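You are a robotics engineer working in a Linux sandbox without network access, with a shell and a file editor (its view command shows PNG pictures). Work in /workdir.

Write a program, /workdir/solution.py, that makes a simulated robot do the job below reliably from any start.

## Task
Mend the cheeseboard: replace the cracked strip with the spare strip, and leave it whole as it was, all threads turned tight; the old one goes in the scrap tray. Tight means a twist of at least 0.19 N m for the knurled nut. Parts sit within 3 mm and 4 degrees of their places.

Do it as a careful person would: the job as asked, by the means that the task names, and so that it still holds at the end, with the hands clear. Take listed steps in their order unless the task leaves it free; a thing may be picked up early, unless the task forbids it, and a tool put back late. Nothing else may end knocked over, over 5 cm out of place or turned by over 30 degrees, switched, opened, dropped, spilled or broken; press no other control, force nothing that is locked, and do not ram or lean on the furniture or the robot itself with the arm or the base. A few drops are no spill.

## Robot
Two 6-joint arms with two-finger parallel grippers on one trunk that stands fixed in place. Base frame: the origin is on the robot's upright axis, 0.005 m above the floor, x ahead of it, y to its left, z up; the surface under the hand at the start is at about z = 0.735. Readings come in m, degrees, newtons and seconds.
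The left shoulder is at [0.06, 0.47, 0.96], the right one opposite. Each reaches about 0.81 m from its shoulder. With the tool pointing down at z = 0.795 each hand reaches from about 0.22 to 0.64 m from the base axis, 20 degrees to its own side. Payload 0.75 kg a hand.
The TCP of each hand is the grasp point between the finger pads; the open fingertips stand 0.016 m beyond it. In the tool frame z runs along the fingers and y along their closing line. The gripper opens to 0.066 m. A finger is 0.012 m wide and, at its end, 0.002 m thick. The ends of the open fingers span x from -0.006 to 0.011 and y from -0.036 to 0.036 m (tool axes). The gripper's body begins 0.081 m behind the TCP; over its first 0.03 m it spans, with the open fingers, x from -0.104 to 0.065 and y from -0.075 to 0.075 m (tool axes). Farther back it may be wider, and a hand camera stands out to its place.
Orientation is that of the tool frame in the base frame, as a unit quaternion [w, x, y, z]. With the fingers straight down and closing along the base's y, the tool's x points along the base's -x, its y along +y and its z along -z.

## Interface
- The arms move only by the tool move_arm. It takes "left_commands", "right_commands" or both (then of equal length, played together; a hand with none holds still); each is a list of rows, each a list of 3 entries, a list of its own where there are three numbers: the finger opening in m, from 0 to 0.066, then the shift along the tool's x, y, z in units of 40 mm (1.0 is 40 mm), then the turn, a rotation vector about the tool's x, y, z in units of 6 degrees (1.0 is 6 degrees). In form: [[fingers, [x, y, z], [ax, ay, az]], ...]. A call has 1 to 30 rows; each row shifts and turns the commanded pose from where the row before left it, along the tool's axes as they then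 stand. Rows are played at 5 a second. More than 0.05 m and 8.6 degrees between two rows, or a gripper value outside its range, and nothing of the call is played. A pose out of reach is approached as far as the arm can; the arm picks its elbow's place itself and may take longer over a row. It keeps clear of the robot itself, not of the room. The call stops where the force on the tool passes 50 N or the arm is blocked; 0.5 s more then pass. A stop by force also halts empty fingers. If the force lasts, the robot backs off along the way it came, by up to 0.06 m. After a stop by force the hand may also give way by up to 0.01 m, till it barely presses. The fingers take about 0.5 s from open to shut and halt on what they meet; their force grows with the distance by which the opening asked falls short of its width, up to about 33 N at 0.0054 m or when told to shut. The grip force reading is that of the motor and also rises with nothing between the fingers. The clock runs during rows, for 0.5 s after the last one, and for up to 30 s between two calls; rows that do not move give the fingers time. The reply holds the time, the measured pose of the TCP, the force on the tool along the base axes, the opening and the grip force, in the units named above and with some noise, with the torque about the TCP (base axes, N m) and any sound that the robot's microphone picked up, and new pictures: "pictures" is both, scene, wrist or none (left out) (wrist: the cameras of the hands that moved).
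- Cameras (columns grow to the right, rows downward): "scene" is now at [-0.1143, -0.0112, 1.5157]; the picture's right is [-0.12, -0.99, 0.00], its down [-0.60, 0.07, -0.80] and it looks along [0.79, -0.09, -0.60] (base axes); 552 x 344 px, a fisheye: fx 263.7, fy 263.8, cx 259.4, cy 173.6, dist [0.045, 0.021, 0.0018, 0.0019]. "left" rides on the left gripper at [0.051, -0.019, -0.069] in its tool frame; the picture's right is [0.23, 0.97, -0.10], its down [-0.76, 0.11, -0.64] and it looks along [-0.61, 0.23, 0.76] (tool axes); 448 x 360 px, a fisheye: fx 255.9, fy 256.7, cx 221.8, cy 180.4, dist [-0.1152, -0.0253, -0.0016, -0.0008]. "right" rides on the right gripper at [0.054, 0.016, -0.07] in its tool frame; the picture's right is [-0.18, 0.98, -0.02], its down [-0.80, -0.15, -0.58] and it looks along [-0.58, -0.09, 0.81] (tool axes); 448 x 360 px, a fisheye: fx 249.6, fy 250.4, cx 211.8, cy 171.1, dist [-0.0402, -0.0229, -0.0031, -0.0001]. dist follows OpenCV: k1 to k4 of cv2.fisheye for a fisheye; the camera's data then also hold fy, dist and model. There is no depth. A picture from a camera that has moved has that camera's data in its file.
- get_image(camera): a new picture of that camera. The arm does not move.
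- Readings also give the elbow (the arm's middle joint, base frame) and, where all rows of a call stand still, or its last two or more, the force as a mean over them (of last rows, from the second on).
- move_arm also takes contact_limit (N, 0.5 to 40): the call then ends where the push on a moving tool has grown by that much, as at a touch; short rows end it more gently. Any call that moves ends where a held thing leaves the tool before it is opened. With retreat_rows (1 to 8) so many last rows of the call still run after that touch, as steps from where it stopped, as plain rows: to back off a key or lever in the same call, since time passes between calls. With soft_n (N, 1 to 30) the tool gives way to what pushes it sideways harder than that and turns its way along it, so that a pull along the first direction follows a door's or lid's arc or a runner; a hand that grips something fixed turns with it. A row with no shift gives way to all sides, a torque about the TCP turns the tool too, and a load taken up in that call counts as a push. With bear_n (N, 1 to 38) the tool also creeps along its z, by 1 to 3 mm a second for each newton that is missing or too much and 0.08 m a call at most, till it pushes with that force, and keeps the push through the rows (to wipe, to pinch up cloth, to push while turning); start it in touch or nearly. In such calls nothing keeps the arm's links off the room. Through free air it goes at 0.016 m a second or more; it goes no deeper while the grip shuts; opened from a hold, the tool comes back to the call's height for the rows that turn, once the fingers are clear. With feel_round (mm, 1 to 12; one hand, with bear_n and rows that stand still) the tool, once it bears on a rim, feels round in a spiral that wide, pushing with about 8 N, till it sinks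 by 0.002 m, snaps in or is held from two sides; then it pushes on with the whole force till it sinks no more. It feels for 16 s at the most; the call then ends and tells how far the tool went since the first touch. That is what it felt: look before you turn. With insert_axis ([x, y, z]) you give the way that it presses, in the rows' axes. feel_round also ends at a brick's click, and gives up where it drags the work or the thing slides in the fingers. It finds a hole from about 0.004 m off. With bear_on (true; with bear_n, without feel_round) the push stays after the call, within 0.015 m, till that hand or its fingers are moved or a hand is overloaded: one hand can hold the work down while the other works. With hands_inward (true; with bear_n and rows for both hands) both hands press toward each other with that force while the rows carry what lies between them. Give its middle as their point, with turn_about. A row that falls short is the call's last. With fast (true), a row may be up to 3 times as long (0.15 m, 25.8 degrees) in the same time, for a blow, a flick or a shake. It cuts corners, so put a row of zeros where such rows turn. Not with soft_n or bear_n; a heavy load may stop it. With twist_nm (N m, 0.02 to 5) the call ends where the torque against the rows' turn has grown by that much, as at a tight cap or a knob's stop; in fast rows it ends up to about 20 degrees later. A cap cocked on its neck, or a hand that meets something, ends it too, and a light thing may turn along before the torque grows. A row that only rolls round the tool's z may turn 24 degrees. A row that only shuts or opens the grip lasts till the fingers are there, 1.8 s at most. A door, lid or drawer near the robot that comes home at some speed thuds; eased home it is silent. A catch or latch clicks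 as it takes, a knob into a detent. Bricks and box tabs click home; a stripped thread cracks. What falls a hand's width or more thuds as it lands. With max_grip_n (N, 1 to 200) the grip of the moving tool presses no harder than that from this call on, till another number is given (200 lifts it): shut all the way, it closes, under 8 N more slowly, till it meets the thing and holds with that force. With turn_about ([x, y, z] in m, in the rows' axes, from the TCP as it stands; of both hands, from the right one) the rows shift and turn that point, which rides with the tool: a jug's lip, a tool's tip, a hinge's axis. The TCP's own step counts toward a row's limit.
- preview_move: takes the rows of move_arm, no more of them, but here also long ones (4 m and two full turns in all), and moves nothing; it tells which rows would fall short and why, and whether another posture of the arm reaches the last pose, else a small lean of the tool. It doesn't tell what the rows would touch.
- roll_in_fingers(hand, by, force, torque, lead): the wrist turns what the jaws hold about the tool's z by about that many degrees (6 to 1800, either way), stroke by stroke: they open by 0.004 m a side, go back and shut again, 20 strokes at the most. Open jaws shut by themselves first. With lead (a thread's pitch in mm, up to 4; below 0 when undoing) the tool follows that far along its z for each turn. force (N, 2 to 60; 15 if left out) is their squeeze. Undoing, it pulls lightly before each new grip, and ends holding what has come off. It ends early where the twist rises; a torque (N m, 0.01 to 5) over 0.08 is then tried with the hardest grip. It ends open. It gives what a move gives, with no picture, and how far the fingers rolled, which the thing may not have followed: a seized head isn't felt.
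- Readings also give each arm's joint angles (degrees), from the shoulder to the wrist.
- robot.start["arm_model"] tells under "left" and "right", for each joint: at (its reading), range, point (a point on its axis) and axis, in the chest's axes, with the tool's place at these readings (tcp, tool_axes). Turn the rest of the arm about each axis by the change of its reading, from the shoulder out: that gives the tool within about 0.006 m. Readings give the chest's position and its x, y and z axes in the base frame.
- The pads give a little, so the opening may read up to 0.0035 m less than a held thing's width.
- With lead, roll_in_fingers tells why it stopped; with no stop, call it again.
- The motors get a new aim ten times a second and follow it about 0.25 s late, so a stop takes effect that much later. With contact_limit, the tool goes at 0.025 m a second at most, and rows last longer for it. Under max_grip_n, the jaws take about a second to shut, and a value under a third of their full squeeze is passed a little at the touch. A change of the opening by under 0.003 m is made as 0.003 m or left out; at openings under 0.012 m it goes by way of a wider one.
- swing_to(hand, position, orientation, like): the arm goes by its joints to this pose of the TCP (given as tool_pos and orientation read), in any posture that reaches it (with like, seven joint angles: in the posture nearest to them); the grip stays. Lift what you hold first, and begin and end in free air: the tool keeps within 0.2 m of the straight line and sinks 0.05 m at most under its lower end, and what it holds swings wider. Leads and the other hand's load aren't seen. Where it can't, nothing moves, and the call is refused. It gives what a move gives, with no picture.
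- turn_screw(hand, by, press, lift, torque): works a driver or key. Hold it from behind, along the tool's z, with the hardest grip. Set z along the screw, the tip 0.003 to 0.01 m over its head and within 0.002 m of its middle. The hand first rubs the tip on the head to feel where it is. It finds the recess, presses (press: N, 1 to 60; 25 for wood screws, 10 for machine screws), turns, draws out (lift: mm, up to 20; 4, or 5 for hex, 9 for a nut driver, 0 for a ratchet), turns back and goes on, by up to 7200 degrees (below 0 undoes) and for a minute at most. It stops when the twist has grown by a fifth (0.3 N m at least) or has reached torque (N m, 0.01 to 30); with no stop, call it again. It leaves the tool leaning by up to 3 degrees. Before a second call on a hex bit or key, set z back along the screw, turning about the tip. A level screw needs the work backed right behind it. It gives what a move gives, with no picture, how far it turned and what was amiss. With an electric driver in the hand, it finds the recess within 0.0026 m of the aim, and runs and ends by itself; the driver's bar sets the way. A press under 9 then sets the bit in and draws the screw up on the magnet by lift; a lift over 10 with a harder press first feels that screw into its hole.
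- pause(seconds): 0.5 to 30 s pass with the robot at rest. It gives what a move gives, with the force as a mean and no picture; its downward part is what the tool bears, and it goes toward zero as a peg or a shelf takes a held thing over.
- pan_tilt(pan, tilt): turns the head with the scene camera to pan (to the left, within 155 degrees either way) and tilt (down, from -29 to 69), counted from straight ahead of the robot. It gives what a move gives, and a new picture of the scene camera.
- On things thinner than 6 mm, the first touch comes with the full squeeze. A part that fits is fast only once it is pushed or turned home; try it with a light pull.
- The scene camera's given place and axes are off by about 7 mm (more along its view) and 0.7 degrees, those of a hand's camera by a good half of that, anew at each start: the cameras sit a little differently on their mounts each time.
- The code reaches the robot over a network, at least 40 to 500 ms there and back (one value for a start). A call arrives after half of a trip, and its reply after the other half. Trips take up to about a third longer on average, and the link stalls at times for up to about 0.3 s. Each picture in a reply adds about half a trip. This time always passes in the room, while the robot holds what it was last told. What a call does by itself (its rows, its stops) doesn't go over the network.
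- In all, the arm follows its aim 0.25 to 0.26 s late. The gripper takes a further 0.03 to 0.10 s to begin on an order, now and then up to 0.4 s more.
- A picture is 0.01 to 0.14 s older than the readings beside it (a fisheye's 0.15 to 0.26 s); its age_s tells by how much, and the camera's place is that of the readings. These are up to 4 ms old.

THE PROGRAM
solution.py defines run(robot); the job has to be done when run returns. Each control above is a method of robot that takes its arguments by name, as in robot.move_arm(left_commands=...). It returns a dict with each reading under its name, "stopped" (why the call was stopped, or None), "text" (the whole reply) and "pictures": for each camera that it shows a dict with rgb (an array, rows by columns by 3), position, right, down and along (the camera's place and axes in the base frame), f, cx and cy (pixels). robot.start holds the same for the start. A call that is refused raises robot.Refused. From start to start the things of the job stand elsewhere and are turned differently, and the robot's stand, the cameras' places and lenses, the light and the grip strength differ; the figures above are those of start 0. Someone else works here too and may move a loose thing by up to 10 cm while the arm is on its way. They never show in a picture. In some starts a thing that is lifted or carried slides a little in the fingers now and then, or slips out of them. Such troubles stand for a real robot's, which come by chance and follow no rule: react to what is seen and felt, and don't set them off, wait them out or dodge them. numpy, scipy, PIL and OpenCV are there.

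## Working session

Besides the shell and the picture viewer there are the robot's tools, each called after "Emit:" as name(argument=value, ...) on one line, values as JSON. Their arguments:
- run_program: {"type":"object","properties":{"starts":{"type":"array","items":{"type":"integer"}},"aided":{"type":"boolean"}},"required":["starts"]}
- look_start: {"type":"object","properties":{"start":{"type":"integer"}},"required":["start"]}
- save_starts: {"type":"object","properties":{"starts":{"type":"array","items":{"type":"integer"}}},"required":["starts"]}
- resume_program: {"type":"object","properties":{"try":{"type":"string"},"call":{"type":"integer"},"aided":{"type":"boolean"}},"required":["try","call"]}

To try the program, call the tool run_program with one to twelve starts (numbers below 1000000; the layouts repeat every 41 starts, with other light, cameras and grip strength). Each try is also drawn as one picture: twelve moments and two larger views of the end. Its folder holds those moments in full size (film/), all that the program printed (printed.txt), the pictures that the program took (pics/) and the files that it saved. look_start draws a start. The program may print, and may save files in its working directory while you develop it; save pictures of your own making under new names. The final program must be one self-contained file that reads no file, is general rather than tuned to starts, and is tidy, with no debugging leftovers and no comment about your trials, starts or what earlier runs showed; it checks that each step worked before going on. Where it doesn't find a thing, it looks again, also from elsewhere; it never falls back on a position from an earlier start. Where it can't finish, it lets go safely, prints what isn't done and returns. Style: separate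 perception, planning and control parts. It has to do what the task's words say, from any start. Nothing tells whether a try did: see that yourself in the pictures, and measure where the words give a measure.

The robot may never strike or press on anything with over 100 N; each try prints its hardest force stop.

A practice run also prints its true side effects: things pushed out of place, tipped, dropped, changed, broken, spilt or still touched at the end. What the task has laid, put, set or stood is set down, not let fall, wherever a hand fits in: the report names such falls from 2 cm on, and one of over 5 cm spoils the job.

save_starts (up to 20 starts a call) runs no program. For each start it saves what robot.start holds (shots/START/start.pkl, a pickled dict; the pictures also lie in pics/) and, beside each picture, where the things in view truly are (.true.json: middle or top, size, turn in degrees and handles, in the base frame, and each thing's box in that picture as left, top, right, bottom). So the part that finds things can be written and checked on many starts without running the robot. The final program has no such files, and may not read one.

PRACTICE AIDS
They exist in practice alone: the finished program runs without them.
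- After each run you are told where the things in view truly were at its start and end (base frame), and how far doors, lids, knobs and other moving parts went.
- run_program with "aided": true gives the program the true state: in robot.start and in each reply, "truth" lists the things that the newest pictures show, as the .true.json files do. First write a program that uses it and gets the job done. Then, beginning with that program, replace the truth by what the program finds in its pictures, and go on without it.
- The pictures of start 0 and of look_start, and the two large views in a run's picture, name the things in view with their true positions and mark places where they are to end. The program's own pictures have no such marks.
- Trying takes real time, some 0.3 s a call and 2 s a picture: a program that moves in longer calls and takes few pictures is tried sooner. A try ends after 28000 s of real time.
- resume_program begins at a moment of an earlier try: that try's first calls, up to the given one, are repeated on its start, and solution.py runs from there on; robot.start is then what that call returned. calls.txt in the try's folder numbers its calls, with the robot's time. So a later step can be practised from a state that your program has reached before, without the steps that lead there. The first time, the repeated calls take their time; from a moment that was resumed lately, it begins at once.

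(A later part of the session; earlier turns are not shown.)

```bash
cd /workdir; cat src/c_plan.py src/d_ctl.py
```

```text
from b_see import *


# ======================================================================================
# Planning
# ======================================================================================

PINCH = np.array([5.5, 0, 15]) * MM
DEPTH = {"cracked": 13 * MM, "spare": 13 * MM, "maple": 13 * MM, "handle": 10 * MM,
         "near nut": 7.5 * MM, "far nut": 7.5 * MM}
OPEN, WIDE_OPEN = 40 * MM, 64 * MM
DETOURS = np.array([0, 8, 20, 45, 90, 150]) * MM
SIGN = {"left": 1, "right": -1}


def grip_pose(azimuth, tilt, depth):
    """The tool's pose in the frame of a part. A positive tilt has the camera on top."""
    return shift(z=-depth) @ turn(z=azimuth) @ turn(y=-tilt) @ turn(x=np.pi) @ shift(*-PINCH)


def rest_pose(side):
    """Where a hand waits, out of the other one's way and of the head's view."""
    return shift(0.28, 0.3 * SIGN[side], 1.1) @ grip_pose(-135 * DEG * SIGN[side], 0, 0)


def reaches(world, side, tool, rise):
    """Whether the arm has this pose, and the one above it, well within its range."""
    return all(world.links[side].allows(world.joints_for(side, shift(z=z) @ tool), 3 * DEG) for z in (0, rise))


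def fitting_grip(world, name):
    """The most upright grip with which the left hand can take a strip along the rods."""
    for lean in range(0, 30, 2):
        grip = shift(x=min(4 + 1.25 * lean, 19) * MM) @ grip_pose(0, (12 + lean) * DEG, DEPTH[name])
        if reaches(world, "left", world.seat(name) @ grip, world.overlap(name) + 20 * MM):
            return grip
    raise Trouble(f"the seat of the {name} is out of reach")


class Strokes:
    """How the left hand turns a nut: its tilt, and the azimuths between which it can sweep."""

    def __init__(self, world, name):
        self.world, self.name, plans = world, name, []
        for tilt in np.arange(0, -49, -8) * DEG:
            first, before = None, None
            for azimuth in np.arange(-360, 361, 6) * DEG:
                tool = world.seat(name) @ grip_pose(azimuth, tilt, DEPTH[name])
                q = world.joints_for("left", tool)
                if not reaches(world, "left", tool, 25 * MM):
                    first = None
                elif first is None or np.abs(q - before).max() > 30 * DEG:
                    first = azimuth
                elif azimuth - first > 50 * DEG:
                    plans.append((min(azimuth - first, 240 * DEG) * (1 + 0.6 * tilt), azimuth - first, tilt, first))
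                before = q
        if not plans:
            raise Trouble(f"the {name} is out of reach")
        _, self.span, self.tilt, self.first = max(plans)
        self.middle, self.last = self.first + self.span / 2, self.first + self.span

    def tool(self, azimuth, rise):
        return self.world.seat(self.name) @ shift(z=rise) @ grip_pose(azimuth, self.tilt, DEPTH[self.name])

    def azimuth_of(self, tool):
        return self.middle + wrap(heading(inverse(self.world.seat(self.name)) @ tool) - self.middle)


def hand_points(opening=OPEN):
    """Points on the open fingers, the camera and the gripper's body."""
    share = np.linspace(0, 1, 7)[:, None, None]
    fingers = [(c[2] * share + c[3:6] * (1 - share)).reshape(-1, 3) for c in finger_corners(opening)]
    boxes = (((-45, -75, -111), (65, 75, -81)), ((35, -32, -81), (67, 32, -55)), ((-104, -25, -135), (-60, 25, -92)))
    return np.vstack(fingers + [Block(np.array(a) * MM, np.array(b) * MM, 15 * MM).lines[:, :3] for a, b in boxes])


def part_points(world, name):
    return Block(*bounds_of(name), 10 * MM).lines[:, :3] * world.scale


def obstacles(world, but):
    """Boxes round the things and the robot's base, as the way into a frame and two corners."""
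    boxes = [(inverse(world.pose(name)), *bounds_of(name) * world.scale) for name in world.things if name not in but]
    return boxes + [(np.eye(4), OWN_BASE.low, OWN_BASE.high)]


def clearance(points, boxes):
    gaps = []
    for back, low, high in boxes:
        local = apply(back, points)
        gaps.append(np.linalg.norm(local - np.clip(local, low, high), axis=1).min())
    return min(gaps)


def plan_line(world, side, start, goals, step=0.025):
    """Joint readings along straight lines through the goals, easing in at the end."""
    links, path = world.links[side], [world.joints_for(side, start)]
    for goal in goals:
        first, last = path[-1], world.joints_for(side, goal)
        distance, angle = apart(start, goal)[0], np.abs(last - first).max()
        count = int(max(distance / step, angle / (8 * DEG))) + 1
        shares = list(np.arange(1, count + 1) / count)
        if goal is goals[-1] and (distance / count > 5 * MM or angle / count > 3 * DEG):
            shares[-1:] = [1 - 0.45 / count, 1 - 0.15 / count, 1]
        for share in shares:
            T = world.tool_at(side, first + share * (last - first))
            T[:3, 3] = start[:3, 3] + share * (goal[:3, 3] - start[:3, 3])
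            path.append(world.joints_for(side, T))
        start = goal
    if not all(links.allows(q, -4 * DEG) for q in path) or np.abs(np.diff(path, axis=0)).max() > 45 * DEG:
        raise Trouble(f"the {side} arm cannot follow a path")
    return path[1:]


def plan_way(world, side, goal, held):
    """The lowest way up, across and down that keeps the hand and its load clear of everything."""
    start, points, boxes = world.pose(side), hand_points(), obstacles(world, (held,))
    if held:
        points = np.vstack([points, apply(inverse(start) @ world.pose(held), part_points(world, held))])
    level = max(start[2, 3], goal[2, 3])
    ups, overs = ([shift(z=z - T[2, 3]) @ T for z in np.unique([T[2, 3], *(level + DETOURS)])] for T in (start, goal))
    routes = [route for up, over in sorted(itertools.product(ups, overs), key=lambda e: e[0][2, 3] + e[1][2, 3])
              for route in ([up, over], [up, pose(up, (up[0, 3], *over[1:3, 3])), over])]
    best, way = 0.5, None
    for route in routes:
        try:
            tools = [world.tool_at(side, q) for q in plan_line(world, side, route[0], route[1:])]
        except Trouble:
            continue
        ease = min(clearance(apply(T, points), boxes)
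                   / min(20 * MM, *(10 * MM + 0.1 * np.linalg.norm((T - end)[:3, 3]) for end in (start, goal)))
                   for T in tools)
        if ease > best:
            best, way = ease, route
        if best >= 1:
            break
    if way is None:
        raise Trouble(f"the {side} hand has no clear way")
    return [T for T in way if min(apart(T, start)[0], apart(T, goal)[0]) > MM] + [goal]


def roomiest(world, name, options, ground, enough):
    """Of some resting poses, each with a grip for each arm, the first that has the most room."""
    boxes, hand, part = obstacles(world, (name, ground)), hand_points(), part_points(world, name)

    def room(option):
        rest, grips = option
        points = np.vstack([part] + [apply(grip, hand) for grip in grips.values()])
        return min(clearance(apply(rest, points), boxes), enough)

    def feasible(side, tool):
        elbow, wrist, _ = world.links[side].frames(world.joints_for(side, tool))
        forearm = np.linspace(elbow[:3, 3], wrist[:3, 3], 20)
        return reaches(world, side, tool, 75 * MM) and clearance(forearm, boxes) > 45 * MM

    for rest, grips in sorted(options, key=room, reverse=True):
        if room((rest, grips)) < 4 * MM:
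            break
        if all(feasible(side, rest @ grip) for side, grip in grips.items()):
            return rest, grips
    raise Trouble(f"there is no room for the {name}")


def plan_parking(world, name, grip, face):
    """Where on the mat a held part can wait."""
    mat, scale = world.pose("mat"), world.scale
    if name.endswith("nut"):
        places = [(x, y, yaw) for x in (-115, 115, -80, 80) for y in range(25, -116, -14) for yaw in range(0, 360, 30)]
    else:
        places = [(x, y, yaw) for yaw in (0, 180) for y in (*range(40, -121, -5), *range(50, 121, 10))
                  for x in (0, 25, -25, 45, -45)]
    rests = [mat @ shift(x * MM * scale, y * MM * scale, MAT_TOP * scale) @ turn(z=yaw * DEG) @ lying(name, face, scale)
             for x, y, yaw in places]
    return roomiest(world, name, [(rest, {"left": grip}) for rest in rests], "mat", 16 * MM)[0]


def plan_relay(world, name, grip, face):
    """Where on the bench the left hand can leave a strip for the right hand."""
    grips = {"left": grip, "right": free_grips(world, "right", name, face)[0]}
    rests = [world.pose("cradle") @ shift(x * MM, y * MM) @ turn(z=yaw * DEG) @ lying(name, face, world.scale)
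             for yaw in (0, -10, 10) for x in range(-50, 300, 20) for y in range(-90, -156 + 2 * abs(yaw), -5)]
    rests = sorted((rest for rest in rests if abs(rest[1, 3]) < 0.15), key=lambda rest: abs(rest[1, 3]) // 0.04)
    return roomiest(world, name, [(rest, grips) for rest in rests], None, 20 * MM)[0]


def plan_scrap(world, side, name, grip, face):
    """How a held strip goes into the tray."""
    floor = world.pose("tray") @ shift(z=LEVEL["tray"] * world.scale)
    rests = [floor @ shift(x * MM, y * MM) @ turn(z=yaw) @ lying(name, face, world.scale)
             for y in (0, 12, -12) for x in (0, 8, -8) for yaw in (0, np.pi)]
    rests.sort(key=lambda rest: apart(rest, world.pose(name))[1].round(2))
    return roomiest(world, name, [(rest, {side: grip}) for rest in rests], "tray", 10 * MM)[0]


def free_grips(world, side, name, face):
    """Grips from above on a part that rests on some face, the best first."""
    top = inverse(lying(name, face, world.scale)) @ shift(z=size_of(name, face)[2] * world.scale)
    if name.endswith("nut"):
        return [top @ grip_pose(azimuth * DEG, tilt * DEG, NUT_RADIUS if face % 2 else DEPTH[name])
                for tilt in (0, 20, -20, 40) for azimuth in range(0, 360, 180 if face % 2 else 15)]
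    azimuths = (0, np.pi)[::SIGN[side]]
    return [top @ turn(z=azimuth) @ shift(x=along * MM) @ grip_pose(0, tilt * DEG, DEPTH[name])
            for along in (-12, 20, -45, 45) for azimuth in azimuths for tilt in (25, 10, 40, -10, -30)]


def plan_grip(world, side, name, grips):
    """Of some grips on a part that stands free, the first that has room."""
    rest = world.pose(name)
    if name.endswith("nut"):
        grips = sorted(grips, key=lambda grip: np.abs(world.joints_for(side, rest @ grip)[[3, 5]]).sum())
    ground = world.ground(world.middle(name))
    return roomiest(world, name, [(rest, {side: grip}) for grip in grips], ground, 16 * MM)[1][side]


def plan_views(world, side, point):
    """Poses from which a hand's camera looks down on a point, each from another side."""
    boxes, hand, home = obstacles(world, world.group(side)), hand_points(WIDE_OPEN), rest_pose(side)[:2, 3]
    for azimuth, tilt, height in ((-95, 22, 0.29), (-170, 0, 0.2), (-130, 15, 0.29), (-225, -10, 0.29)):
        aslant = turn(z=SIGN[side] * azimuth * DEG) @ shift(x=height * np.tan((22 - tilt) * DEG), z=height)
        view = shift(*point[:2]) @ world.pose("bench") @ aslant @ grip_pose(0, tilt * DEG, 0)
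        for share in np.arange(0, 1, 0.1):
            tool = shift(*share * (home - view[:2, 3])) @ view
            if reaches(world, side, tool, 0) and clearance(apply(tool, hand), boxes) > 40 * MM:
                yield tool
                break


def plan_close_views(world):
    """Two poses from which the left hand's camera sees the whole board from near by."""
    return [world.seat("handle") @ shift(0, y * MM, z * MM) @ grip_pose(azimuth * DEG, 25 * DEG, 0)
            for y, z, azimuth in ((0, 70, 0), (-30, 45, 30))]
from c_plan import *


# ======================================================================================
# Control
# ======================================================================================

class Arm:
    """Moves one tool to true poses, making up for the friction in each joint."""

    def __init__(self, robot, world, side):
        self.robot, self.world, self.side = robot, world, side
        self.links = world.links[side]
        self.reply = robot.start
        self.command = read_pose(robot.start, side)
        self.fingers = 0.066
        self.offset = np.zeros(6)

    @property
    def q(self):
        return self.world.q[self.side]

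    @property
    def pose(self):
        return self.world.pose(self.side)

    @property
    def opening(self):
        return self.world.opening[self.side]

    def lead(self, q, way):
        """How far the aim has to lead each joint to keep it moving one way."""
        load = self.links.loads(q)[1]
        sag = np.array([0, 0.45 - 0.13 * load, -0.2, 0, 0, 0])
        friction = np.array([0.14, 0.55 + 0.07 * abs(load), 0.33, 0.16, 0.2, 0.2])
        return self.offset + (sag + way * friction) * DEG

    def play(self, commands, **options):
        """Send commanded poses as rows of move_arm; tell whether they ran without a stop."""
        aims = [self.command]
        for goal in commands:
            distance, angle = apart(aims[-1], goal)
            count = int(max(distance / 0.048, angle / (8.4 * DEG)) / (3 if options.get("fast") else 1)) + 1
            aims += [between(aims[-1], goal, (k + 1) / count) for k in range(count)]
        for first in range(0, len(aims) - 1, 30):
            some = aims[first:first + 31]
            steps = [inverse(a) @ b for a, b in zip(some, some[1:])]
            rows = [[float(self.fingers), (step[:3, 3] / 0.04).round(7).tolist(),
                     (rotvec(step) / (6 * DEG)).round(7).tolist()] for step in steps]
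            self.reply = self.robot.move_arm(**{self.side + "_commands": rows}, **options)
            self.command = some[-1]
            self.world.read(self.reply)
            if self.reply["stopped"]:
                self.command = self.links.forward(self.q)
                return False
        return True

    def track(self, path, learn=0.7, **options):
        """Lead the joints through a list of joint readings."""
        commands, aim, at, way = [], self.links.solve(self.command), self.q, np.zeros(6)
        for q in path:
            moving = np.abs(q - at) > 0.03 * DEG
            way = np.where(moving, np.sign(q - at), way)
            at = np.where(moving | (way * (q - at) > 0), q, at)
            aim = np.where(way != 0, at + self.lead(q, way), aim)
            commands.append(self.links.forward(aim))
        for command in commands[::-1]:
            distance, angle = apart(command, commands[-1])
            if distance > 15 * MM or angle > 0.3 * DEG:
                break
            command[:3, :3] = commands[-1][:3, :3]
        done = self.play(commands, **options)
        if done:
            self.offset += learn * np.abs(way) * (at - self.q)
        return done

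    def move(self, *goals, step=0.025, **options):
        return self.track(plan_line(self.world, self.side, self.pose, goals, step), **options)

    def hop(self, goal, learn):
        target, *above = (self.world.joints_for(self.side, shift(z=z * MM) @ goal) for z in (0, 12, 8, 5, 2.5))
        way = np.where(target - above[0] > -0.05 * DEG, 1, -1)
        self.track([above[0] - 0.4 * DEG * way] * 2 + [above[0] - 0.15 * DEG * way, *above, target], learn)

    def slide(self, *steps, **options):
        return self.play([shift(*step) @ self.command for step in steps], **options)

    def grip(self, opening, **options):
        self.fingers = opening
        self.play([self.command], **options)
```

```bash
cd /workdir; cat src/e_job.py
```

```text
from d_ctl import *


class Hand(Arm):
    """An arm that looks, picks parts up and sets them down."""

    held, calibrated = None, False

    @property
    def hold(self):
        """The tool's pose in the frame of the held part."""
        return inverse(self.world.pose(self.held)) @ self.pose

    def picture(self):
        self.play([self.command], pictures="wrist")
        self.check_grip()
        picture = Picture(self.side, self.reply["pictures"][self.side])
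        if not self.calibrated:
            self.world.fit_fingers(picture)
            self.calibrated = True
        return picture

    def look(self, targets=None):
        self.world.take_in(self.picture(), self.held, targets)

    def check_grip(self):
        if self.held and self.opening < 14 * MM:
            name, self.held = self.held, None
            self.world.lose(name)
            self.world.fallen.add(name)
            raise Trouble(f"the {name} slipped out")

    def expect(self, fine, what):
        self.check_grip()
        if not fine:
            raise Trouble(f"the {self.side} hand was stopped in its {what}")

    def travel(self, goal):
        self.expect(self.move(*plan_way(self.world, self.side, goal, self.held)), "travel")

    def rest(self):
        if apart(self.pose, rest_pose(self.side))[0] > 0.04:
            self.travel(rest_pose(self.side))

    def lift(self, height):
        self.expect(self.move(shift(z=height) @ self.pose, step=0.008, learn=0), "lift")

    def approach(self, goal, *targets):
        """Go to a pose, and see from there that things are still in their places."""
        self.travel(goal)
        self.look(targets)

    def settle(self, goal, within):
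        """Come down onto a pose, again and again until the hand is true enough."""
        for _ in range(4):
            miss = (self.pose - goal)[:3, 3]
            if np.linalg.norm(miss[:2]) < within and abs(miss[2]) < 1.5 * MM:
                return
            self.hop(goal, 0.7)

    def shut_on(self, name):
        opening, width = self.fingers, size_of(name, self.world.face(name))[1] * self.world.scale
        self.grip(0.0)
        if not width - 4.5 * MM < self.opening < width + 2 * MM:
            self.grip(opening)
            raise Trouble(f"the fingers did not shut on the {name}")

    def take_over(self, name):
        """Note that a part now rides between the fingers, which have centred and straightened it."""
        middle = shift(z=-HEIGHT[name] * self.world.scale / 2)
        local = inverse(self.pose) @ self.world.pose(name) @ middle
        local[1, 3] = 0
        if not name.endswith("nut"):
            local[:3, :3] = rot(np.cross(local[:3, 0], unit(local[:3, 0] * (1, 0, 1)))) @ local[:3, :3]
        self.world.put(name, self.side, local @ inverse(middle), spread(0.3, 0.3, 0.7, 0.5))
        self.held = name

    def pick_up(self, name, grips):
        """Take a part that stands free by one of these grips."""
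        world = self.world
        self.fingers = WIDE_OPEN if size_of(name, world.face(name))[1] > 25 * MM else OPEN
        grip = plan_grip(world, self.side, name, grips)
        for height in (75 * MM, 35 * MM):
            self.approach(shift(z=height) @ world.pose(name) @ grip, name)
        goal = world.pose(name) @ grip
        self.expect(self.move(shift(z=25 * MM) @ goal, goal, step=0.008), "way down")
        self.settle(goal, 1.5 * MM)
        self.look([])
        self.shut_on(name)
        self.take_over(name)
        self.lift(15 * MM)
        self.look()

    def lower(self, gap):
        """Let the held part down until it bears on something about that far below."""
        start = self.pose[2, 3]
        self.expect(self.move(shift(z=-gap) @ self.pose, step=0.004, learn=0), "way down")
        for extra in np.arange(1, 7) * 2.5 * MM:
            before = self.pose[2, 3]
            self.expect(self.slide((0, 0, -2.5 * MM)), "way down")
            if before - self.pose[2, 3] < 1 * MM and self.pose[2, 3] - (start - gap - extra) > 2.5 * MM:
                break
        self.slide((0, 0, 2.5 * MM))

    def release(self):
        name, self.held = self.held, None
        self.grip(WIDE_OPEN if self.opening > 30 * MM else OPEN)
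        return name

    def set_down(self, rest, *targets):
        """Set the held part down in a resting pose."""
        world = self.world
        self.approach(shift(z=60 * MM) @ rest @ self.hold, *targets)
        self.expect(self.move(*(shift(z=z * MM) @ rest @ self.hold for z in (50, 10)), step=0.008), "way down")
        self.lower(world.pose(self.held)[2, 3] - rest[2, 3])
        name = self.release()
        world.lay(name, *world.place(name), spread(1, 0.7, 0.3, 0.7))
        self.lift(55 * MM)
        self.look()


class Fitter(Hand):
    """The hand that takes the board apart and puts it together."""

    def outward(self, distance):
        """A level shift away from the shoulder.

        Friction on the rods bends the soft arm outward in a push and inward in a pull,
        so a strip that is led on the other side of its bores cannot wedge itself.
        """
        return shift(*unit((self.pose[:3, 3] - self.links.shoulder)[:2]) * distance)

    def pull_off(self, name):
        """Take the top strip and draw it off the rods."""
        world, free = self.world, self.world.overlap(name) + 15 * MM
        self.fingers = OPEN
        grip = fitting_grip(world, name)
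        self.approach(shift(z=free) @ world.pose(name) @ grip, "cradle")
        self.expect(self.move(*(shift(z=z) @ world.pose(name) @ grip for z in (free - 10 * MM, 0)), step=0.01), "way down")
        self.look()
        goal = world.pose(name) @ grip
        self.settle(goal, 1 * MM)
        self.shut_on(name)
        self.take_over(name)
        self.expect(self.move(shift(z=free) @ self.outward(0.5 * MM) @ goal, step=0.005, learn=0), "lift")
        self.look()

    def aim(self, goal_of, within):
        """Bring the held part over a pose, looking at both before each correction."""
        bores = [(x, 0, -HEIGHT[self.held]) for x in ((0,) if self.held.endswith("nut") else (-ROD_X, ROD_X))]
        for k in range(6):
            self.hop(goal_of() @ self.hold, 0.7 if k < 2 else 0.4)
            self.look()
            miss = apply(self.world.pose(self.held), bores) - apply(goal_of(), bores)
            self.note("aim", miss.ravel() / MM)
            if np.linalg.norm(miss[:, :2], axis=1).max() < within * (1 + 0.15 * k):
                return

    def enter_rods(self):
        """Get both bores of the held strip over the ends of the rods."""
        world, name = self.world, self.held
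        free = world.overlap(name)
        self.approach(world.seat(name) @ shift(y=-20 * MM, z=free + 18 * MM) @ self.hold, "cradle")
        for x, y in np.array([(0, 0), (0, 0), (1.2, 0), (-1.2, 0), (0, 1.2), (0, -1.2)]) * MM:
            self.expect(self.move(world.seat(name) @ shift(z=free + 15 * MM) @ self.hold), "approach")
            self.aim(lambda: world.seat(name) @ shift(x, y, free + 3 * MM), 0.6 * MM)
            gap = world.off_seat(name)[2] - free
            self.slide(*[(0, 0, -z) for z in np.linspace(0, gap + 6 * MM, 6)[1:]])
            self.look()
            tops = apply(inverse(world.seat(name)) @ world.pose(name), [(-ROD_X, 0, 0), (ROD_X, 0, 0)])
            self.note("depths", (free - tops[:, 2]) / MM)
            if tops[:, 2].max() < free - 3 * MM:
                return
        raise Trouble(f"the {name} does not go onto the rods")

    def slide_home(self):
        """Lead the held strip down the rods and leave it in its seat."""
        world, name = self.world, self.held
        for inward in np.array([0.6, 1.5, 2.5, 0, 3.5, -1]) * MM:
            goal = self.outward(-inward) @ world.seat(name) @ self.hold
            heights = max(world.off_seat(name)[2] - 12 * MM, 6 * MM), 5 * MM
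            self.move(*(shift(z=z) @ goal for z in heights), step=0.004, learn=0, contact_limit=10)
            self.look()
            self.note("down", world.off_seat(name) / MM)
            if world.off_seat(name)[2] < 10 * MM:
                break
            self.lift(4 * MM)
        else:
            raise Trouble(f"the {name} jams on the rods")
        self.lower(world.off_seat(name)[2])
        world.put_on_rods(self.release())
        self.lift(world.overlap(name))
        self.look()

    def rise_of(self, name):
        return self.world.off_seat(name)[2]

    def sweep(self, strokes, azimuth, **options):
        """Swing the hand round a nut to an azimuth, following the thread if the fingers are shut."""
        world, start, rise = self.world, strokes.azimuth_of(self.pose), self.rise_of(strokes.name)
        lead = 0 if self.fingers else PITCH * world.scale / (2 * np.pi)
        fast = strokes.tilt > -10 * DEG and not options and abs(azimuth - start) > 60 * DEG
        azimuths = np.linspace(start, azimuth, 2 + int(abs(azimuth - start) / ((15 if fast else 7.5) * DEG)))
        azimuths = np.r_[azimuths[1:-1], azimuth + np.array([0.5, 0.15, 0]) * (azimuths[-2] - azimuth)]
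        path = [world.joints_for(self.side, strokes.tool(a, rise + lead * (a - start))) for a in azimuths]
        done = self.track(path, 0 if lead else 0.7, **({"fast": True} if fast else options))
        if lead:
            world.put_on_rods(strokes.name, rise + lead * (strokes.azimuth_of(self.pose) - start))
        return done

    def come_to_nut(self, strokes, azimuth):
        self.fingers = OPEN
        self.approach(strokes.tool(azimuth, 28 * MM), "cradle")
        goal = strokes.tool(azimuth, self.rise_of(strokes.name))
        self.expect(self.move(shift(z=18 * MM) @ goal, goal, step=0.008), "way down")

    def grip_nut(self, strokes, azimuth):
        """Take a new grip on a nut that is between the fingers."""
        self.grip(OPEN)
        self.expect(self.sweep(strokes, azimuth), "swing")
        self.look()
        self.settle(strokes.tool(azimuth, self.rise_of(strokes.name)), 1.5 * MM)
        self.shut_on(strokes.name)

    def comes_off(self, name):
        """Pull lightly on a held nut, and see whether it leaves the rod or the board comes along."""
        start, rise = self.pose, self.rise_of(name)
        for pull in (8 * MM, 14 * MM):
            self.move(shift(z=pull) @ start, step=0.003, learn=0)
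            seen = self.world.rise_under_pull(self.picture(), name)
            self.note("pull", pull / MM, "rise", rise / MM, "seen", seen / MM, "hand", (self.pose[2, 3] - start[2, 3]) / MM)
            if seen > max(self.world.overlap(name) + 1.5 * MM, rise + 4 * MM):
                return True
            if seen < rise + 2 * MM and self.pose[2, 3] - start[2, 3] > 2 * MM:
                break
        self.move(start, step=0.003, learn=0)
        return False

    def unscrew(self, strokes):
        """Turn a nut off its rod, and end holding it."""
        world, name = self.world, strokes.name
        self.come_to_nut(strokes, strokes.first)
        turns = (THREAD - self.rise_of(name) / world.scale) / PITCH
        for _ in range(int(11 * 2 * np.pi / strokes.span)):
            self.grip_nut(strokes, strokes.first)
            self.expect(self.sweep(strokes, strokes.last), "turn")
            turns -= strokes.span / (2 * np.pi)
            if turns < 0:
                self.take_over(name)
                if self.comes_off(name):
                    self.lift(8 * MM)
                    return
                turns = 0.7
                self.leave_on_rod()
        raise Trouble(f"the {name} does not come off")

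    def leave_on_rod(self):
        self.world.put_on_rods(self.held, self.rise_of(self.held))
        self.held = None

    def start_thread(self, strokes):
        """Set the held nut on its rod and turn it until the thread has caught."""
        world, name = self.world, self.held
        free, pressed = world.overlap(name), 3.5 * MM

        def over(azimuth, rise):
            return world.seat(name) @ shift(z=rise) @ turn(z=azimuth - heading(self.hold))

        def swing(azimuths, rise, learn):
            self.expect(self.move(*(over(azimuth, rise) @ self.hold for azimuth in azimuths), learn=learn), "turn")

        azimuths = np.linspace(strokes.first, strokes.last, 2 + int(strokes.span / (23 * DEG)))
        self.approach(over(strokes.last, free + 15 * MM) @ self.hold, "cradle")
        for _ in range(4):
            self.aim(lambda: over(strokes.last, free + 2.5 * MM), 0.5 * MM)
            self.slide(*[(0, 0, -z) for z in np.linspace(0, self.rise_of(name) - pressed, 6)[1:]])
            swing(azimuths[-2::-1], pressed, 0)
            self.look()
            self.note("turned", self.rise_of(name) / MM)
            if not self.comes_off(name):
                self.leave_on_rod()
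                return
            swing(azimuths, free + 12 * MM, 0.7)
        raise Trouble(f"the {name} does not catch the thread")

    def twist(self, name):
        """The torque against tightening, about the axis of a nut."""
        lever = self.pose[:3, 3] - self.world.pose(name)[:3, 3]
        return self.reply[self.side + "_ft_torque"][2] + np.cross(lever, self.reply[self.side + "_wrist_force"])[2]

    def draw_tight(self, strokes):
        """Turn a seated nut on in small steps; give the highest twist beyond the arm's own friction."""
        start = strokes.middle + 20 * DEG
        self.grip_nut(strokes, start)
        self.grip(OPEN)
        for azimuth in (start + 12 * DEG, start):
            self.sweep(strokes, azimuth)
        idle, twists = self.twist(strokes.name), []
        self.shut_on(strokes.name)
        while len(twists) < 4 or len(twists) < 8 and max(twists) < 2 * TIGHT:
            self.expect(self.sweep(strokes, start - 6 * DEG * (len(twists) + 1)), "turn")
            twists.append(self.twist(strokes.name) - idle)
        self.note("tight", idle, np.array(twists))
        return max(twists)

    def screw_down(self, strokes):
        """Run a nut that is between the fingers down its rod and tighten it."""
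        name, tries = strokes.name, 0
        for _ in range(int(10 * 2 * np.pi / strokes.span)):
            self.grip_nut(strokes, strokes.last)
            if self.sweep(strokes, strokes.first, twist_nm=0.14):
                continue
            twist, tries = self.draw_tight(strokes), tries + 1
            self.grip(OPEN)
            self.look()
            self.note("seated", self.rise_of(name) / MM)
            if twist > 1.25 * TIGHT and self.rise_of(name) < 2.5 * MM:
                self.lift(25 * MM)
                return twist
            if tries == 5:
                break
        raise Trouble(f"the {name} does not get tight")

    def back_off(self):
        """After trouble, leave a nut on its rod and rise clear of the work."""
        name = self.held
        if name and name.endswith("nut") and np.linalg.norm(self.world.off_seat(name)) < self.world.overlap(name) - 2 * MM:
            self.leave_on_rod()
        if not self.held:
            self.grip(max(self.fingers, OPEN))
        near = np.linalg.norm((self.pose - self.world.pose("board"))[:2, 3]) < 0.15
        clear = self.world["bench"][0] + (ROD_TOP * self.world.scale + HEIGHT.get(self.held, 0) + 0.02 if near else 0.1)
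        if self.pose[2, 3] < clear:
            self.lift(clear - self.pose[2, 3])


# ======================================================================================
# The job
# ======================================================================================

class Job:
    """The steps of the repair. Each one goes on from whatever state it finds, so it can be repeated."""

    HEAD_VIEWS = (10, 50), (28, 58), (-12, 44)

    def __init__(self, robot):
        self.robot, self.world = robot, World(robot.start)
        self.left, self.right = (Fitter(robot, self.world, side) for side in ("left", "right"))
        self.unplaced = set(self.world.lost)

    def use(self, hand):
        """Get the other hand out of the way."""
        (self.right if hand is self.left else self.left).rest()
        return hand

    def seek(self, hand, name):
        """Look at a thing from well above; if it is lost, from several sides of where it should be."""
        if not self.use(hand).held:
            hand.fingers = WIDE_OPEN
        for view in plan_views(self.world, hand.side, self.world.middle(name)):
            if name not in self.world.lost:
                return hand.approach(view, name)
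            hand.travel(view)
            if self.world.search(hand.picture(), name):
                return

    def find_lost(self):
        world = self.world
        for view in (None, *self.HEAD_VIEWS):
            names = world.lost - self.unplaced
            if view and world.lost:
                self.use(self.left).rest()
                reply = self.robot.pan_tilt(pan=view[0], tilt=view[1])
                names = world.spot(Picture("scene", reply["pictures"]["scene"]))
                self.unplaced -= set(names)
            if "cradle" not in self.unplaced:
                for name in [name for name in world.things if name in names]:
                    self.seek(self.right if world.middle(name)[1] < -0.08 else self.left, name)
        if world.lost:
            raise Trouble("cannot find the " + ", ".join(sorted(world.lost)))

    def survey(self, name):
        """See the board from several sides, which also shows how the arms and their cameras truly sit."""
        self.seek(self.right, name)
        for k in range(2):
            self.use(self.left).approach(plan_close_views(self.world)[k], name)

    def park(self):
        world, left = self.world, self.left
        left.set_down(plan_parking(world, left.held, left.hold, world.face(left.held)))

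    def take_off(self, name):
        left = self.use(self.left)
        if self.world.is_fitted(name) and name.endswith("nut"):
            left.unscrew(Strokes(self.world, name))
        elif self.world.is_fitted(name):
            left.pull_off(name)
        elif not left.held:
            left.pick_up(name, free_grips(self.world, "left", name, self.world.face(name)))

    def set_aside(self, name):
        self.take_off(name)
        self.park()

    def in_tray(self, name):
        world = self.world
        corners = apply(inverse(world.pose("tray")) @ world.pose(name), part_points(world, name))
        return world.things[name].parent == "bench" and np.all(np.abs(corners[:, :2]) < np.array(TRAY_HALF) * world.scale)

    def into_tray(self, hand):
        return plan_scrap(self.world, hand.side, hand.held, hand.hold, self.world.face(hand.held))

    def scrap(self, name):
        """Bring a strip to the tray; where the left hand cannot reach that, by way of the bench and the right hand."""
        world, left, right = self.world, self.left, self.right

        def right_grip():
            return plan_grip(world, "right", name, free_grips(world, "right", name, world.face(name)))

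        if world.is_fitted(name) or not (right.held or self.in_tray(name) or possible(right_grip)):
            self.take_off(name)
        if left.held and possible(lambda: self.into_tray(left)):
            left.set_down(self.into_tray(left), "tray")
        elif left.held:
            left.set_down(plan_relay(world, name, left.hold, world.face(name)))
        if not right.held and not self.in_tray(name):
            self.use(right).pick_up(name, free_grips(world, "right", name, world.face(name)))
        if right.held:
            right.set_down(self.into_tray(right), "tray")
        if not self.in_tray(name):
            raise Trouble(f"the {name} is not in the tray")

    def fetch(self, name):
        """Take a part with the grip that fitting it needs, if need be after moving it to where there is room."""
        world, left = self.world, self.left
        if name.endswith("nut"):
            tilt = Strokes(world, name).tilt
            grips = [grip_pose(azimuth * DEG, tilt, DEPTH[name]) for azimuth in range(0, 360, 15)]
        else:
            grips = [fitting_grip(world, name)]
        if not left.held and not possible(lambda: plan_grip(world, "left", name, grips)):
            self.take_off(name)
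        if left.held:
            self.park()
        if world.face(name):
            raise Trouble(f"the {name} lies on its side")
        left.pick_up(name, grips)

    def fit_strip(self, name):
        left = self.use(self.left)
        if not self.world.is_fitted(name):
            self.fetch(name)
            left.enter_rods()
            left.slide_home()

    def fit_nut(self, name):
        left, strokes = self.use(self.left), Strokes(self.world, name)
        if self.world.is_fitted(name):
            left.come_to_nut(strokes, strokes.last)
        else:
            self.fetch(name)
            left.start_thread(strokes)
        print(f"The {name} is tight, at {left.screw_down(strokes):.2f} N m.")

    def inspect(self, name):
        """See that the scrapped strip lies in the tray and every other part sits in its place."""
        world, left = self.world, self.left
        self.seek(self.right, "tray")
        if not self.in_tray(name):
            self.scrap(name)
        self.use(left).approach(plan_close_views(world)[0], "cradle")
        for part in SEAT.keys() - {name}:
            if not world.is_fitted(part) or np.linalg.norm(world.off_seat(part)) > 3 * MM:
                raise Trouble(f"the {part} is not in its place")

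    def steps(self):
        nuts = "near nut", "far nut"
        return ([(self.survey, "cradle")]
                + [(self.set_aside, name) for name in (*nuts, "handle", "maple")]
                + [(self.scrap, "cracked")]
                + [(self.fit_strip, name) for name in ("spare", "maple", "handle")]
                + [(self.fit_nut, name) for name in nuts]
                + [(self.inspect, "cracked")])

    def attempt(self, step, name):
        self.world.trusted.clear()
        for tries_left in range(5, -1, -1):
            try:
                if tries_left < 5:
                    self.left.back_off()
                    self.right.back_off()
                self.find_lost()
                return step(name)
            except (Trouble, self.robot.Refused) as trouble:
                if not tries_left:
                    raise Trouble(trouble) from trouble
                print(f"Trying again, as {trouble}.")

    def withdraw(self):
        """Set down whatever the hands still hold, and take them clear of the work."""
        for hand in sorted((self.left, self.right), key=lambda hand: hand.pose[2, 3]):
            try:
                hand.back_off()
                if hand.held:
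                    self.park() if hand is self.left else hand.set_down(self.into_tray(hand), "tray")
                hand.rest()
            except (Trouble, self.robot.Refused) as trouble:
                print(f"The {hand.side} hand could not withdraw, as {trouble}.")


def possible(plan):
    try:
        plan()
    except Trouble:
        return False
    return True


def run(robot):
    job = Job(robot)
    steps = job.steps()
    try:
        while steps:
            job.attempt(*steps[0])
            del steps[0]
        print("The board is mended and the cracked strip is in the tray.")
    except Trouble as trouble:
        undone = ", ".join(f"{step.__name__.replace('_', ' ')} ({name})" for step, name in steps)
        print(f"Stopped, as {trouble}. Not done: {undone}.")
    job.withdraw()
```

```bash
cd /workdir; grep -n "=== step\|PRINT\|STOP" runs/023_start41/out.txt | head -50; awk '/=== step 2/{f=1} f' runs/023_start41/out.txt | cut -c1-220 | tail -75
```

```text
1:=== step 0 survey cradle call 0 t 0.00
12:=== step 1 set_aside near nut call 20 t 86.80
25:=== step 2 set_aside far nut call 81 t 237.70
57:PRINT Trying again, as the fingers did not shut on the far nut.
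61:PRINT Trying again, as the cradle is not seen in its place.
68:PRINT Trying again, as the fingers did not shut on the far nut.
74:PRINT Trying again, as the fingers did not shut on the far nut.
80:PRINT Trying again, as the fingers did not shut on the far nut.
115:PRINT step 2 <run_path>.Trouble: the fingers did not shut on the far nut
191 t 496 lookl 0.1s  tray:0.75 cradle:0.65 
200 t 516 lookl 0.1s  tray:0.77 cradle:0.64 
209 t 536 lookl 0.1s  tray:0.78 cradle:0.64 
217 t 554 lookl 0.1s  tray:0.77 cradle:0.63 
226 t 575 lookl 0.1s  tray:0.77 cradle:0.64 
234 t 593 lookl 0.1s  tray:0.78 cradle:0.66 
242 pull 8.00 rise 6.09 seen 6.10 hand 0.70 | F [-3.4, 6.9, -4.1] [-0.26, -0.13, -0.09] w 22.60
244 pull 14.00 rise 6.09 seen 6.02 hand 0.79 | F [-10.2, 12.4, -6.3] [-0.22, 0.08, -0.02] w 22.60
248 t 619 lookl 0.1s  tray:0.78 cradle:0.65 
256 t 637 lookl 0.1s  tray:0.77 cradle:0.64 
263 t 653 lookl 0.1s  tray:0.77 cradle:0.63 
271 pull 8.00 rise 6.09 seen 7.39 hand 1.80 | F [2.6, -2.4, -0.5] [-0.08, -0.17, -0.14] w 22.60
273 pull 14.00 rise 6.09 seen 8.97 hand 3.62 | F [-7.4, 11.5, -2.9] [-0.16, -0.11, -0.12] w 22.60
   TEXT 276 ['heard: thud']
277 t 680 lookl 0.1s  tray:0.79 cradle:0.40 
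      truth far nut d[ 130. -220.  183.] tilt90 yaw-73.0
PRINT Trying again, as the fingers did not shut on the far nut.
attempt:1764 set_aside:1673 take_off:1666 unscrew:1516 grip_nut:1494 shut_on:1337
286 t 694 lookl 0.4s ('cradle',) tray:0.76 
      truth far nut d[ 130. -220.  183.] tilt90 yaw-73.0
PRINT Trying again, as the cradle is not seen in its place.
attempt:1764 set_aside:1673 take_off:1666 unscrew:1513 come_to_nut:1484 approach:1322 look:1295 g:1869 take_in:1839 take_in:952
   find left cradle True moved [-0.32 -1.35 -0.2 ] yaw -89 face 0 support 0.48 scale 0.938
293 t 715 lookl 0.5s ('cradle',) tray:0.77 cradle:0.35 
      truth far nut d[ 130. -221.  183.] tilt90 yaw-73.0
297 t 720 lookl 0.1s  tray:0.77 cradle:0.41 
      truth far nut d[ 130. -221.  183.] tilt90 yaw-73.0
PRINT Trying again, as the fingers did not shut on the far nut.
attempt:1764 set_aside:1673 take_off:1666 unscrew:1516 grip_nut:1494 shut_on:1337
303 t 727 lookl 0.4s ('cradle',) tray:0.75 cradle:0.35 
      truth far nut d[ 130. -221.  183.] tilt90 yaw-73.0
307 t 732 lookl 0.1s  tray:0.75 cradle:0.36 
      truth far nut d[ 130. -221.  183.] tilt90 yaw-73.0
PRINT Trying again, as the fingers did not shut on the far nut.
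attempt:1764 set_aside:1673 take_off:1666 unscrew:1516 grip_nut:1494 shut_on:1337
316 t 744 lookl 0.3s ('cradle',) tray:0.77 cradle:0.37 
      truth far nut d[ 131. -221.  183.] tilt90 yaw-73.0
320 t 749 lookl 0.1s  tray:0.78 cradle:0.40 
      truth far nut d[ 130. -221.  183.] tilt90 yaw-73.0
PRINT Trying again, as the fingers did not shut on the far nut.
attempt:1764 set_aside:1673 take_off:1666 unscrew:1516 grip_nut:1494 shut_on:1337
326 t 756 lookl 0.4s ('cradle',) tray:0.77 cradle:0.37 
      truth far nut d[ 130. -221.  183.] tilt90 yaw-73.0
330 t 761 lookl 0.1s  tray:0.79 cradle:0.31 
      truth far nut d[ 130. -221.  183.] tilt90 yaw-73.0
Traceback (most recent call last):
  File "solution.py", line 1764, in attempt
    return step(name)
  File "solution.py", line 1673, in set_aside
    self.take_off(name)
    ~~~~~~~~~~~~~^^^^^^
  File "solution.py", line 1666, in take_off
    left.unscrew(Strokes(self.world, name))
    ~~~~~~~~~~~~^^^^^^^^^^^^^^^^^^^^^^^^^^^
  File "solution.py", line 1516, in unscrew
    self.grip_nut(strokes, strokes.first)
    ~~~~~~~~~~~~~^^^^^^^^^^^^^^^^^^^^^^^^
  File "solution.py", line 1494, in grip_nut
    self.shut_on(strokes.name)
    ~~~~~~~~~~~~^^^^^^^^^^^^^^
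  File "solution.py", line 1337, in shut_on
    raise Trouble(f"the fingers did not shut on the {name}")
<run_path>.Trouble: the fingers did not shut on the far nut

The above exception was the direct cause of the following exception:

Traceback (most recent call last):
  File "solution.py", line 1892, in run
    J.attempt(f,*a)
    ~~~~~~~~~^^^^^^
  File "solution.py", line 1767, in attempt
    raise Trouble(trouble) from trouble
<run_path>.Trouble: the fingers did not shut on the far nut

PRINT step 2 <run_path>.Trouble: the fingers did not shut on the far nut
```

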